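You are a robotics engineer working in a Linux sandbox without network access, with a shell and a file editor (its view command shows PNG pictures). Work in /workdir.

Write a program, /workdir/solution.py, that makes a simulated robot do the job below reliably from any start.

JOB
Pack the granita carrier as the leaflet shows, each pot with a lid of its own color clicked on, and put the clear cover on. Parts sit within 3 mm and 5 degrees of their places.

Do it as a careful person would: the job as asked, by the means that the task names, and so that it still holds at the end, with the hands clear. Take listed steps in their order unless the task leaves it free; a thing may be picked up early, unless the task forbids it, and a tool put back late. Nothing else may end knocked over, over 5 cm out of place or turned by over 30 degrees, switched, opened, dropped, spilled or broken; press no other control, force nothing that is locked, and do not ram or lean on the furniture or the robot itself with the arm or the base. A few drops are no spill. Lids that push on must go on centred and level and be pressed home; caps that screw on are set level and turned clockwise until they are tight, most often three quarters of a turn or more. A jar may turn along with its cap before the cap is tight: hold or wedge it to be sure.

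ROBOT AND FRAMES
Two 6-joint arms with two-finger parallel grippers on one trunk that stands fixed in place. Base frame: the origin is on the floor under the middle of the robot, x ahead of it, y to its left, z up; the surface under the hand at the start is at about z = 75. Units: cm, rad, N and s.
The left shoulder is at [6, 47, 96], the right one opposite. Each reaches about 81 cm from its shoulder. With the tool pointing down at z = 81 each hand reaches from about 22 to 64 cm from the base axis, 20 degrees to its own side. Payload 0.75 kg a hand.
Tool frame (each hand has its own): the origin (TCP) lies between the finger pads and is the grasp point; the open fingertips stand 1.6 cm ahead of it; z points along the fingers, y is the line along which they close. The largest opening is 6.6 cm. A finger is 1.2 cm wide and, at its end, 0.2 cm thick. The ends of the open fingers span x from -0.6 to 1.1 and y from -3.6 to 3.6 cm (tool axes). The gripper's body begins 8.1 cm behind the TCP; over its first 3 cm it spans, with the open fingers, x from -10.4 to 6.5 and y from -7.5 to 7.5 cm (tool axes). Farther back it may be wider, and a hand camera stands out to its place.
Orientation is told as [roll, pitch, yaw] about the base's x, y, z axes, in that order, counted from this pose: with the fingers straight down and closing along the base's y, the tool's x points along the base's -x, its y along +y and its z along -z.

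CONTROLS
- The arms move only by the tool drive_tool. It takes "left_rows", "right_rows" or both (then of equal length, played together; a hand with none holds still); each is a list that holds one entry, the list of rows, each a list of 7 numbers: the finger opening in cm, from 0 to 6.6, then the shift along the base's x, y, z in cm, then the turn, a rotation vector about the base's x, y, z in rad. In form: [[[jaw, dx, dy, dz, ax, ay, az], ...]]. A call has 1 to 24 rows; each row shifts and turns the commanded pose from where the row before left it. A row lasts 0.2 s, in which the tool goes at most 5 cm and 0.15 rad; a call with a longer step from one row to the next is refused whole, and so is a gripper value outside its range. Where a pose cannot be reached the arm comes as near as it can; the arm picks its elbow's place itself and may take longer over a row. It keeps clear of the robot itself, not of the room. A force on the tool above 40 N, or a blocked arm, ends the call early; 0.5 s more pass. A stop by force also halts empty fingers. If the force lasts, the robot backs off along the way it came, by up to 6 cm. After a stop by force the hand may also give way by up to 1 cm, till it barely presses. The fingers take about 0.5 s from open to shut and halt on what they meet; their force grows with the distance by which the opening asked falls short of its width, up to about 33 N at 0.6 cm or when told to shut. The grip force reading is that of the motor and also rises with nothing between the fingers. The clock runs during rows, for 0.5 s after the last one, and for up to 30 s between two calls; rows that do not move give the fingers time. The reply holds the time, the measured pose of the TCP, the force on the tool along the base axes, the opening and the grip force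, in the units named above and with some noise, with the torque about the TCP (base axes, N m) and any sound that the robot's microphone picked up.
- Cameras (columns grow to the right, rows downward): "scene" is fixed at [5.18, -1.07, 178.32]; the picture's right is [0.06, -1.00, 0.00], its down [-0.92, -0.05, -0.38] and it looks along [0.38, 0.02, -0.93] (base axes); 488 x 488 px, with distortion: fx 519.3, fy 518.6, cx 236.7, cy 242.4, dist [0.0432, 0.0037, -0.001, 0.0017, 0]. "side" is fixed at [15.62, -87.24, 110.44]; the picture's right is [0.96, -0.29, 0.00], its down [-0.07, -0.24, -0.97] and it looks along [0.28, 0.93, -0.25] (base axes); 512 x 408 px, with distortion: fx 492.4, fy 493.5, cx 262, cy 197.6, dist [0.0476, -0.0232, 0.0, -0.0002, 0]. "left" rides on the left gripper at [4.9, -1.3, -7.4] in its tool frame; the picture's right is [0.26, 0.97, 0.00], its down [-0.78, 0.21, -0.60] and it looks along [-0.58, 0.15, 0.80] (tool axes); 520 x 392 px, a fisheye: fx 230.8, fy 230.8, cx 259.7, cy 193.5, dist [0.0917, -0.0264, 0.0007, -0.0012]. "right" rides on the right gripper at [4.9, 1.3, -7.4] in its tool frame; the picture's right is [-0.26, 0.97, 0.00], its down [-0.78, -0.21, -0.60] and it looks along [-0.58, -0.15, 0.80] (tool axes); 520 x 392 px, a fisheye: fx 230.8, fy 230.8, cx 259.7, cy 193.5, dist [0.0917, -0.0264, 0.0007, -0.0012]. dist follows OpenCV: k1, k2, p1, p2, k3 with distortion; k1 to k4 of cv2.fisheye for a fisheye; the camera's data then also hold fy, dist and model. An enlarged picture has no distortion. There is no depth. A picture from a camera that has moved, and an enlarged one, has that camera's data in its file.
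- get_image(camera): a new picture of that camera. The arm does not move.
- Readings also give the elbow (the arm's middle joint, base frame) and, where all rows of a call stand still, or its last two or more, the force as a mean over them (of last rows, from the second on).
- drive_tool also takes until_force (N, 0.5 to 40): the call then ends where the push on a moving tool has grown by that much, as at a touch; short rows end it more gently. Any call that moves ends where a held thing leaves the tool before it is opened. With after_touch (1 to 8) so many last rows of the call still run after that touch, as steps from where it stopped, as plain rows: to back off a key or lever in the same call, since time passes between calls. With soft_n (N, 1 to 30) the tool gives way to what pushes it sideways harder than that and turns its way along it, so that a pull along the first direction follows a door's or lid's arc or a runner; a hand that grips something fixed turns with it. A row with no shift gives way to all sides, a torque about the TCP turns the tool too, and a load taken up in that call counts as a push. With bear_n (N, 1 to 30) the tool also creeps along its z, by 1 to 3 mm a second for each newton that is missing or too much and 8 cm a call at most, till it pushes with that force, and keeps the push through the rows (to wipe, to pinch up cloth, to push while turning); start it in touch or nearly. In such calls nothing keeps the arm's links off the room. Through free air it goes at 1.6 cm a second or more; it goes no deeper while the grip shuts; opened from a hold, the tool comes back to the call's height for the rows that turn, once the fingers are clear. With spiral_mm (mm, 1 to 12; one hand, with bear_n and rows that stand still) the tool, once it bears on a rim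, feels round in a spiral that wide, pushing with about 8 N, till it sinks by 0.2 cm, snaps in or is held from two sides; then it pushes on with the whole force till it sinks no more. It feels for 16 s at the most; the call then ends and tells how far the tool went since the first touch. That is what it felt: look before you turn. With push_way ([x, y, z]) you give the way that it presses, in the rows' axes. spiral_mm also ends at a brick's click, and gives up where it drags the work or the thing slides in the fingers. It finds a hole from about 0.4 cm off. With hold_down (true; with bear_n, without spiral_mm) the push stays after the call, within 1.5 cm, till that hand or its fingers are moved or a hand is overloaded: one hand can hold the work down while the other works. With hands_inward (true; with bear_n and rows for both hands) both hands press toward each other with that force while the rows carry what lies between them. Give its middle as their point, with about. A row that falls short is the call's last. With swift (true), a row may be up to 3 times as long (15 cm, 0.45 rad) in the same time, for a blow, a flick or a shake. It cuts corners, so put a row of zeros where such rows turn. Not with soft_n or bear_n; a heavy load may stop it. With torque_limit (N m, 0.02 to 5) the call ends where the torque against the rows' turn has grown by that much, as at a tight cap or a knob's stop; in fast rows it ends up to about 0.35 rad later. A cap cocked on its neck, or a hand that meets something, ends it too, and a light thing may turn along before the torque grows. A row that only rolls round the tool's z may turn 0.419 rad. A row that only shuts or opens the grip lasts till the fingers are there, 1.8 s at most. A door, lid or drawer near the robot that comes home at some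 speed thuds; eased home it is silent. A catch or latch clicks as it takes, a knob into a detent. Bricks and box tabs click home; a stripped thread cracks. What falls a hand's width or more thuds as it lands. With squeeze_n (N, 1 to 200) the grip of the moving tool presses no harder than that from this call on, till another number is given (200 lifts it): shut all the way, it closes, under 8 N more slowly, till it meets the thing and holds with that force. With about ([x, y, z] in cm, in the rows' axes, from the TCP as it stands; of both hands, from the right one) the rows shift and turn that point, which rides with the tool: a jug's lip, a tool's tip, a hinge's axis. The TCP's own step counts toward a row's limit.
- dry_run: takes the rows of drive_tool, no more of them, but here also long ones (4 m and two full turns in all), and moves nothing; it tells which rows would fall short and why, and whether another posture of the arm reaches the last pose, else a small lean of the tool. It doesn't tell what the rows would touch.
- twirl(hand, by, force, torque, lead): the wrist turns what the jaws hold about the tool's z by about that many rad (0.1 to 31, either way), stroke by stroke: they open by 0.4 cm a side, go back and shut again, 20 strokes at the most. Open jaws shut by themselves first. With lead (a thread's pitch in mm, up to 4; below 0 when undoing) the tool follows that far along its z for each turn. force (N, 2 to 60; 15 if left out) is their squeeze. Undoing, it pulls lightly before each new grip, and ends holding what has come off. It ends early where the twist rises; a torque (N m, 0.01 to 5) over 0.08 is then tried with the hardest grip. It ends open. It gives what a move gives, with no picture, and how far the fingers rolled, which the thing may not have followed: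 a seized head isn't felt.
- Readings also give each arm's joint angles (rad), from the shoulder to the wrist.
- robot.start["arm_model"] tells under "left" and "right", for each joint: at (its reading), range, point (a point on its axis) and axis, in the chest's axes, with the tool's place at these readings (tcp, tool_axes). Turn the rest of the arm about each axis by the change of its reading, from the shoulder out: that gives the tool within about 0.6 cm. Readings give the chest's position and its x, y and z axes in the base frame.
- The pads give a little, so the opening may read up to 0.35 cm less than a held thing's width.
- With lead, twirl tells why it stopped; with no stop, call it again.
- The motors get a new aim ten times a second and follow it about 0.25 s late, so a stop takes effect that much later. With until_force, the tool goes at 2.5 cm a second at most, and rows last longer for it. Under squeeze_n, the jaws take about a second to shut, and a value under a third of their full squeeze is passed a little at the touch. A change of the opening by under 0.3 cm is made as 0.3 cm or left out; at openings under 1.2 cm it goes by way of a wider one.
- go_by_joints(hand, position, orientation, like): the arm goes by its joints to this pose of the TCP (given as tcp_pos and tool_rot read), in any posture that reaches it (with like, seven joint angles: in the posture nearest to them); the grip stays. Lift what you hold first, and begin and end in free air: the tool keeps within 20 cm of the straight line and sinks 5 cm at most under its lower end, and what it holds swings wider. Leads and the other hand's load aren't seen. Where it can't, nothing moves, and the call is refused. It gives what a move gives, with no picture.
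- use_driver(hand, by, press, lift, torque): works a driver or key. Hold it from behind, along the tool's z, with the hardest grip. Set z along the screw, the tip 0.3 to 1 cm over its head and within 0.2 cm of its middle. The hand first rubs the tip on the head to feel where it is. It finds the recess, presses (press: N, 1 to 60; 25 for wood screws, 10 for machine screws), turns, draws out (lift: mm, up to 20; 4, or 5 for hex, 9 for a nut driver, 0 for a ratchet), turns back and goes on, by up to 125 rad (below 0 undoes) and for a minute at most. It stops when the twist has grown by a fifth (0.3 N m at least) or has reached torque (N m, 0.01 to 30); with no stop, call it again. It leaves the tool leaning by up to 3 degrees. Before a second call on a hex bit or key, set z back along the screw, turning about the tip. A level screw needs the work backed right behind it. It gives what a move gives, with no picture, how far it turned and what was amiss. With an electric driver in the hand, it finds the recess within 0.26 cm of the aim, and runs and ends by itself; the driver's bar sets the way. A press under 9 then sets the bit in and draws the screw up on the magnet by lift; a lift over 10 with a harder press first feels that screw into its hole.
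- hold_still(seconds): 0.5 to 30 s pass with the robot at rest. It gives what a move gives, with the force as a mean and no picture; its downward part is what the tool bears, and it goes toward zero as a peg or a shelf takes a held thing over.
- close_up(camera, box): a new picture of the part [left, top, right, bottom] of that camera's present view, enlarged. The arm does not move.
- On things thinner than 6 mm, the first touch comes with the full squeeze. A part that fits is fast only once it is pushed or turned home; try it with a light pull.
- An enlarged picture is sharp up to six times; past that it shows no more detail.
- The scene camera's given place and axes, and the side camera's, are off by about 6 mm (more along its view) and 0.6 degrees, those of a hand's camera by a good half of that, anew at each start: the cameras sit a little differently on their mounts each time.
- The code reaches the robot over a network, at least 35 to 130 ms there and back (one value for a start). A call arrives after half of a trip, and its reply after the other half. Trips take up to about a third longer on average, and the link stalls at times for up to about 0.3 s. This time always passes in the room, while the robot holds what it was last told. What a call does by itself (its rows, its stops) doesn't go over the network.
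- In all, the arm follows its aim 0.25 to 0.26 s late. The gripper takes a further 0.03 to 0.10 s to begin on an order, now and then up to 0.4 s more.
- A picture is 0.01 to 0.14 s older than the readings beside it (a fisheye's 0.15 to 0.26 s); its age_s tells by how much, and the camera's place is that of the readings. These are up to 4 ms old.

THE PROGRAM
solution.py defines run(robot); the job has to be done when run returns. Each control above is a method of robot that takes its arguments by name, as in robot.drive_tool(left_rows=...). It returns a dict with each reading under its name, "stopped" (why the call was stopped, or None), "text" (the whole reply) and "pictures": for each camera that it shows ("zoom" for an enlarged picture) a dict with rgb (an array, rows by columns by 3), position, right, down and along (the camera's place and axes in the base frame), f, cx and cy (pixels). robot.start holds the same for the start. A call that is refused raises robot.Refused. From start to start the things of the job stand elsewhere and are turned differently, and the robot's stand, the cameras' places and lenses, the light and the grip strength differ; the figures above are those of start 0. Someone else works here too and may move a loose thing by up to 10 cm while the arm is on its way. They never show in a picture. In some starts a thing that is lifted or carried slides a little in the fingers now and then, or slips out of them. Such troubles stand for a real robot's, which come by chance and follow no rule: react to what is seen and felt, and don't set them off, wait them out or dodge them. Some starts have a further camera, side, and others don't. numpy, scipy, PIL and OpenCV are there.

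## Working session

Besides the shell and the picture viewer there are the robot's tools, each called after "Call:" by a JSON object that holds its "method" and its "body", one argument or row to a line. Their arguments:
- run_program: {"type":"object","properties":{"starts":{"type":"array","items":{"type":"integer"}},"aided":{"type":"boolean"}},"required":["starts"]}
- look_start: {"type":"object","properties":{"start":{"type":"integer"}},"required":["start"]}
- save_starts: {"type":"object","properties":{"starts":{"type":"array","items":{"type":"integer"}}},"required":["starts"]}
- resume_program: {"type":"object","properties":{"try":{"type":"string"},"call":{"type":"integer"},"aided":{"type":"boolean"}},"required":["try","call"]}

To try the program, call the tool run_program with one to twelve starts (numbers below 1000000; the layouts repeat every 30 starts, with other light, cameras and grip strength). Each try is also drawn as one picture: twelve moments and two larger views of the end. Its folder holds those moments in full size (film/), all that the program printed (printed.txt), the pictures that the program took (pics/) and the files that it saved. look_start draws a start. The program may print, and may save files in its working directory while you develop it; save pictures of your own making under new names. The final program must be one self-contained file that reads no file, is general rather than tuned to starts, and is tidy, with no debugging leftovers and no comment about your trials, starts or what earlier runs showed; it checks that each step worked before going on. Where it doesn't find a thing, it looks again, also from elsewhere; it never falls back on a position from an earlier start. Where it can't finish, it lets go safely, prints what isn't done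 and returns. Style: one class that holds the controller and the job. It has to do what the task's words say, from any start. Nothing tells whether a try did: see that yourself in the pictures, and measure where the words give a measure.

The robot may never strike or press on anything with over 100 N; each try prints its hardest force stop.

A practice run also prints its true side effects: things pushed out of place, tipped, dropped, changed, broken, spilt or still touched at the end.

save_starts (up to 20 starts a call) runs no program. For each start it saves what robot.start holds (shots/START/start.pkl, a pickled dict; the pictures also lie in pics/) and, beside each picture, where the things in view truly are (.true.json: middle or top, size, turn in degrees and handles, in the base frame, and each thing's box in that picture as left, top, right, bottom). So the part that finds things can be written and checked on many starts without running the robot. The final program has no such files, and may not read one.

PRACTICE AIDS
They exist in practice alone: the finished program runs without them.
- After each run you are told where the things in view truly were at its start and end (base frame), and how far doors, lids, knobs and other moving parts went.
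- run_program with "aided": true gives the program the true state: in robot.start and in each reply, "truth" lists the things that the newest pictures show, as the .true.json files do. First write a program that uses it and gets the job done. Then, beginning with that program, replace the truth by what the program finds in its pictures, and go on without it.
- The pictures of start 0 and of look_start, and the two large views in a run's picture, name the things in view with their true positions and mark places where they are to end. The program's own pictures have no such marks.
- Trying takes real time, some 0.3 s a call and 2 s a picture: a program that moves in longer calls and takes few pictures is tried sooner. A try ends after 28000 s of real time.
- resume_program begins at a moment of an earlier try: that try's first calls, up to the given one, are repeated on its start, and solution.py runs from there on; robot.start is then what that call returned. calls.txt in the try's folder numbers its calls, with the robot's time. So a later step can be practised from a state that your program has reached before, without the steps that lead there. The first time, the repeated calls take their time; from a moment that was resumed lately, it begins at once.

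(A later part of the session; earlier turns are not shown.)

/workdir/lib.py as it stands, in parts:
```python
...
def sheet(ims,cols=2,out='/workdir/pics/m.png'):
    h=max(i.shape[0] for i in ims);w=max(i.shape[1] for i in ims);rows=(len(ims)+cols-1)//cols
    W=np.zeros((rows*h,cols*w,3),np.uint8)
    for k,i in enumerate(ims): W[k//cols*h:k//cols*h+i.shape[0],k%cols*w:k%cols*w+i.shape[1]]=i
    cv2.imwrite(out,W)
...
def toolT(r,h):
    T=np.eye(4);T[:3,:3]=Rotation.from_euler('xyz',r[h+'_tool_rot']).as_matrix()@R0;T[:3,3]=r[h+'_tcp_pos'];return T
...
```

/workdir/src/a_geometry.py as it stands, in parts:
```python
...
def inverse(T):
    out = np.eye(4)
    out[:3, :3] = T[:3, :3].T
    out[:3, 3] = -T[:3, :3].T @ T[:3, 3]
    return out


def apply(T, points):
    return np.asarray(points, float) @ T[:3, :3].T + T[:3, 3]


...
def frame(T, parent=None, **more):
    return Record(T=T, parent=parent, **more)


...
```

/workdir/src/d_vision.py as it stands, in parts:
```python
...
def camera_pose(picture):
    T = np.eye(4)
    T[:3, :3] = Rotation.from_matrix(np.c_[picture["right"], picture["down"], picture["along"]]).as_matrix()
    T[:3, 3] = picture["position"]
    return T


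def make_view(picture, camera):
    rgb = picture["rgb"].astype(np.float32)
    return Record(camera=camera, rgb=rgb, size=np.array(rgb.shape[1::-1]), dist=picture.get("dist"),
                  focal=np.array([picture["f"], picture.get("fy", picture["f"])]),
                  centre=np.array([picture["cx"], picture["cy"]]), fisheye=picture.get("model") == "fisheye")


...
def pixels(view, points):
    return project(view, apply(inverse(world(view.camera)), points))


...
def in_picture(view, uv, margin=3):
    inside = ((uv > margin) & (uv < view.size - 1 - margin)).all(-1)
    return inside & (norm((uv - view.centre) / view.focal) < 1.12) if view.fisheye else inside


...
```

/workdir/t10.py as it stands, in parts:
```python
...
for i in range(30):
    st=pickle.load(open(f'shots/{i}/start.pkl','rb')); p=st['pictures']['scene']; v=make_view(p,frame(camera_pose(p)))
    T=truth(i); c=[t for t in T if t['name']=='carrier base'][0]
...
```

View /workdir/pics/m.png

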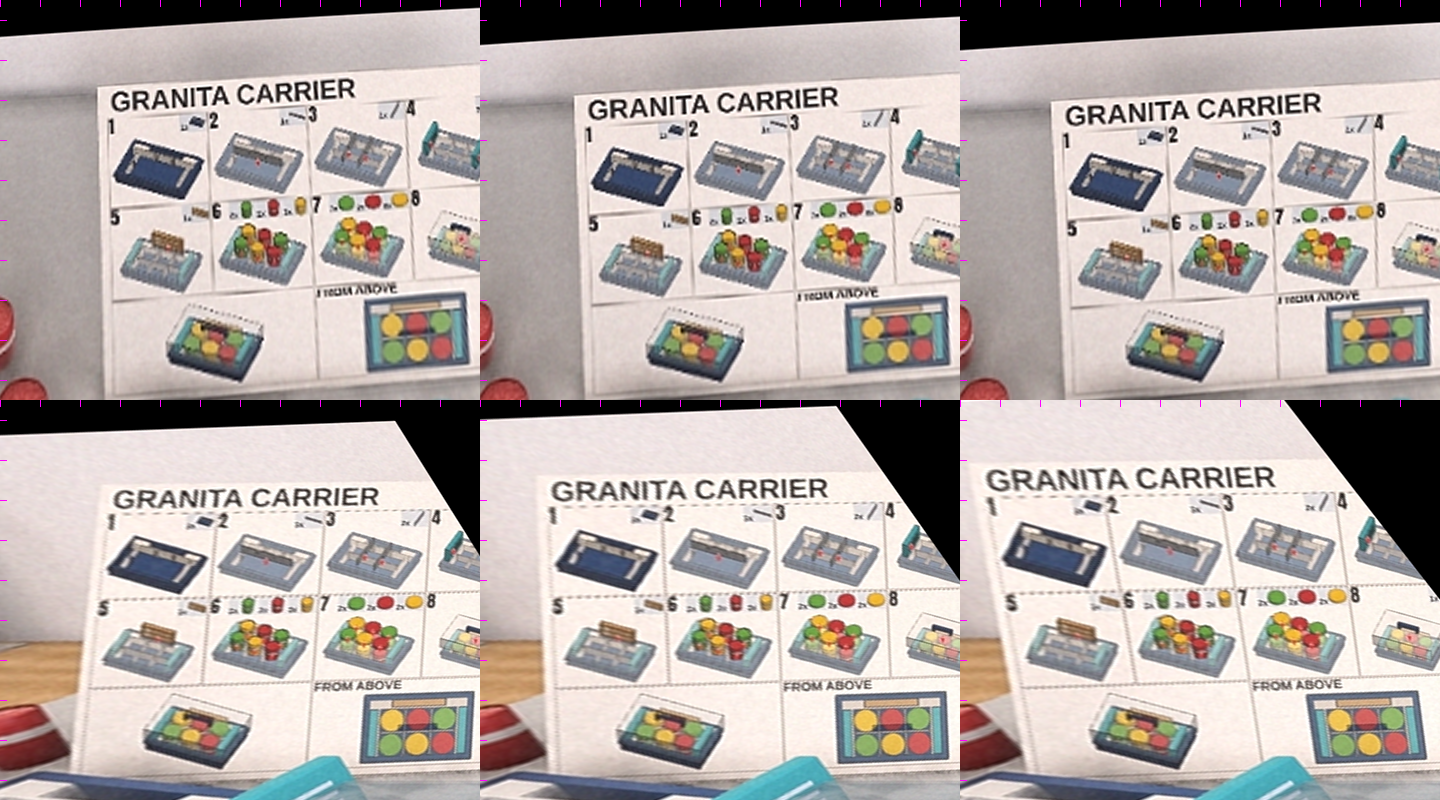

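```bash
cd /workdir && cat > t12.py <<'E'
import pickle
from lib import *
L=pickle.load(open('runs/004_start0/log.pkl','rb')); L=L['log'] if isinstance(L,dict) else L
ims=[]
for k,r in enumerate(L):
    if 'right_tcp_pos' in r: last=r
    if 'side' in r['tag'] and 'zoom' in r['tag']:
        p=r['pictures']['zoom']; v=make_view(p,frame(camera_pose(p))); T=toolT(last,'right'); d=inverse(T)[:3,:3]@p['along']; print(k,r['tag'],p['f'],d,last['right_gripper_width'])
        if p['f']>1500: continue
        xs=np.arange(-14,14,1/22); zs=np.arange(-26,4,1/22)
        G=np.stack(np.broadcast_arrays(xs[None],0.,zs[:,None]) if abs(d[1])>abs(d[0]) else np.broadcast_arrays(0.,xs[None],zs[:,None]),-1)
        im=(cv2.remap(v.rgb[:,:,::-1],pixels(v,apply(T,G)).astype(np.float32),None,cv2.INTER_CUBIC).clip(0,255)/255)**.6*255; im=im.astype(np.uint8)
        for a in range(-14,14,2):
            for b in range(-26,4,2): cv2.circle(im,((a+14)*22,(b+26)*22),1 if a and b else 2,(255,0,255) if a%10 and b%10 else (0,255,0),-1)
        ims.append(im)
sheet(ims[:3],3)
E
python3 t12.py
```

```text
8 zoomside 1131.3 [-0.284  0.925  0.253] 6.61
9 zoomside 2535.8 [-0.284  0.925  0.253] 6.61
11 zoomside 1131.3 [-0.93 -0.28  0.24] 6.61
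12 zoomside 2535.8 [-0.93 -0.28  0.24] 6.61
14 zoomside 1131.3 [-0.927 -0.287  0.242] 0.0
46 zoomside 1265.3 [-0.561  0.52   0.645] 6.61
```

View /workdir/pics/m.png

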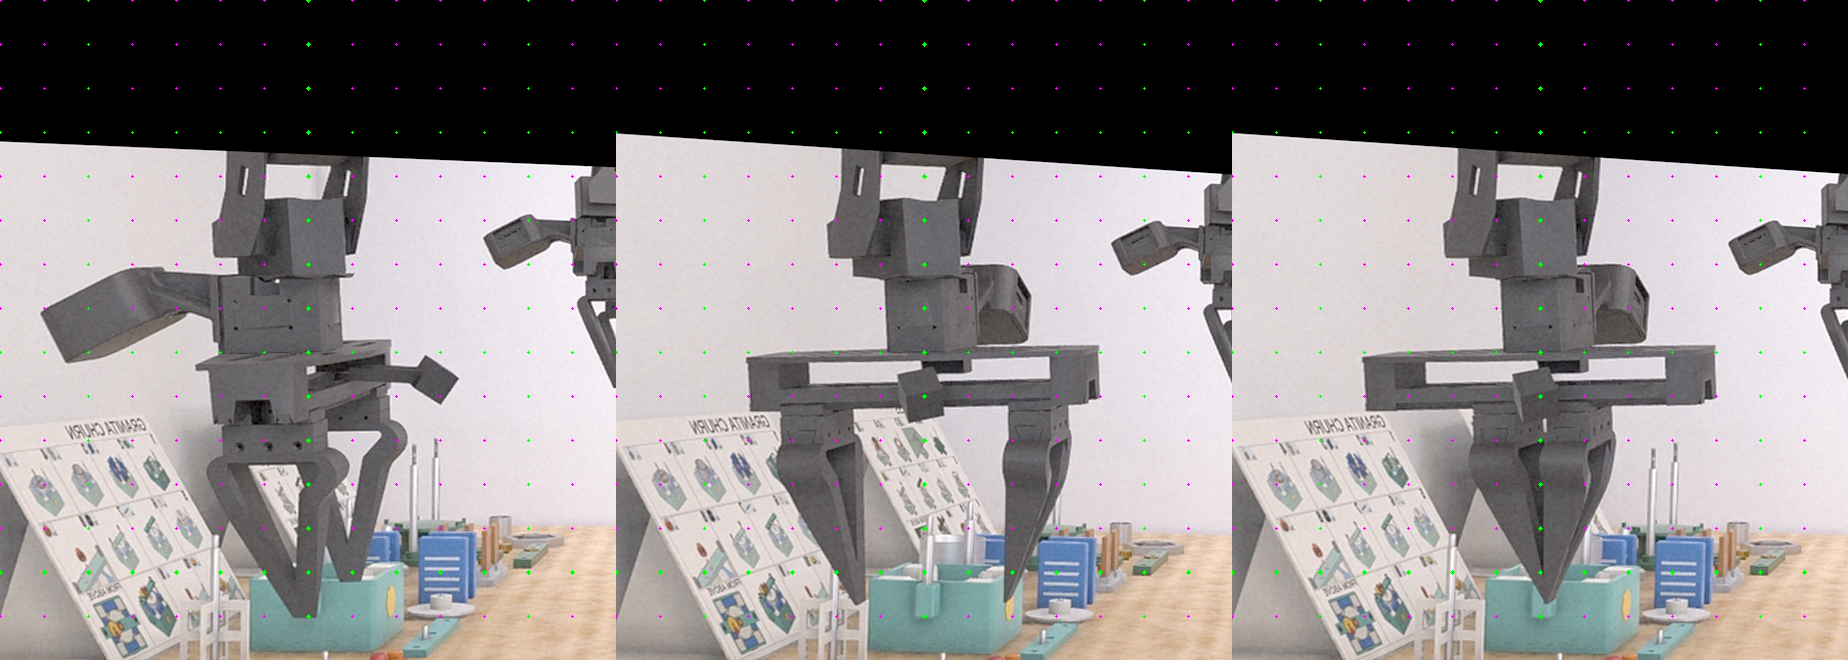

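```bash
cd /workdir && cat > t13.py <<'E'
import pickle
from lib import *
ims=[]
for i in range(30):
  st=pickle.load(open(f'shots/{i}/start.pkl','rb'))
  for cam in (['scene','left'] if i%5==3 else ['scene']):
    p=st['pictures'][cam]; v=make_view(p,frame(camera_pose(p)))
    xs=np.arange(66,27,-.25); ys=np.arange(40,-42,-.25); G=np.stack(np.broadcast_arrays(xs[:,None],ys[None],77.),-1)
    uv=pixels(v,G); px=cv2.remap(cv2.GaussianBlur(v.rgb,(0,0),.8),uv.astype(np.float32),None,cv2.INTER_LINEAR)[in_picture(v,uv)]
    lum=px.mean(1); w=np.median(px[lum>np.percentile(lum,60)],0)
    l=np.log((px/w*185)+12); b=l.mean(1); k=b>np.log(55)
    u=(l[:,0]-l[:,2])/2**.5; s=(2*l[:,1]-l[:,0]-l[:,2])/6**.5
    im=np.zeros((200,260,3),np.uint8)
    H=np.histogram2d(100-s*110,130+u*95,bins=(200,260),range=((0,200),(0,260)),weights=k*1.)[0]; im[:]=np.clip(np.log1p(H)*75,0,255)[...,None]
    for n,c in zip(PAINTS,LOG_PAINT): cv2.circle(im,(int(130+95*(c[0]-c[2])/2**.5),int(100-110*(2*c[1]-c[0]-c[2])/6**.5)),3,(0,0,255))
    cv2.putText(im,'%d %s %s'%(i,cam,w.round().astype(int)),(3,12),0,.4,(0,255,0)); ims.append(im)
sheet(ims,6)
E
python3 t13.py
```

```text
(no output)
```

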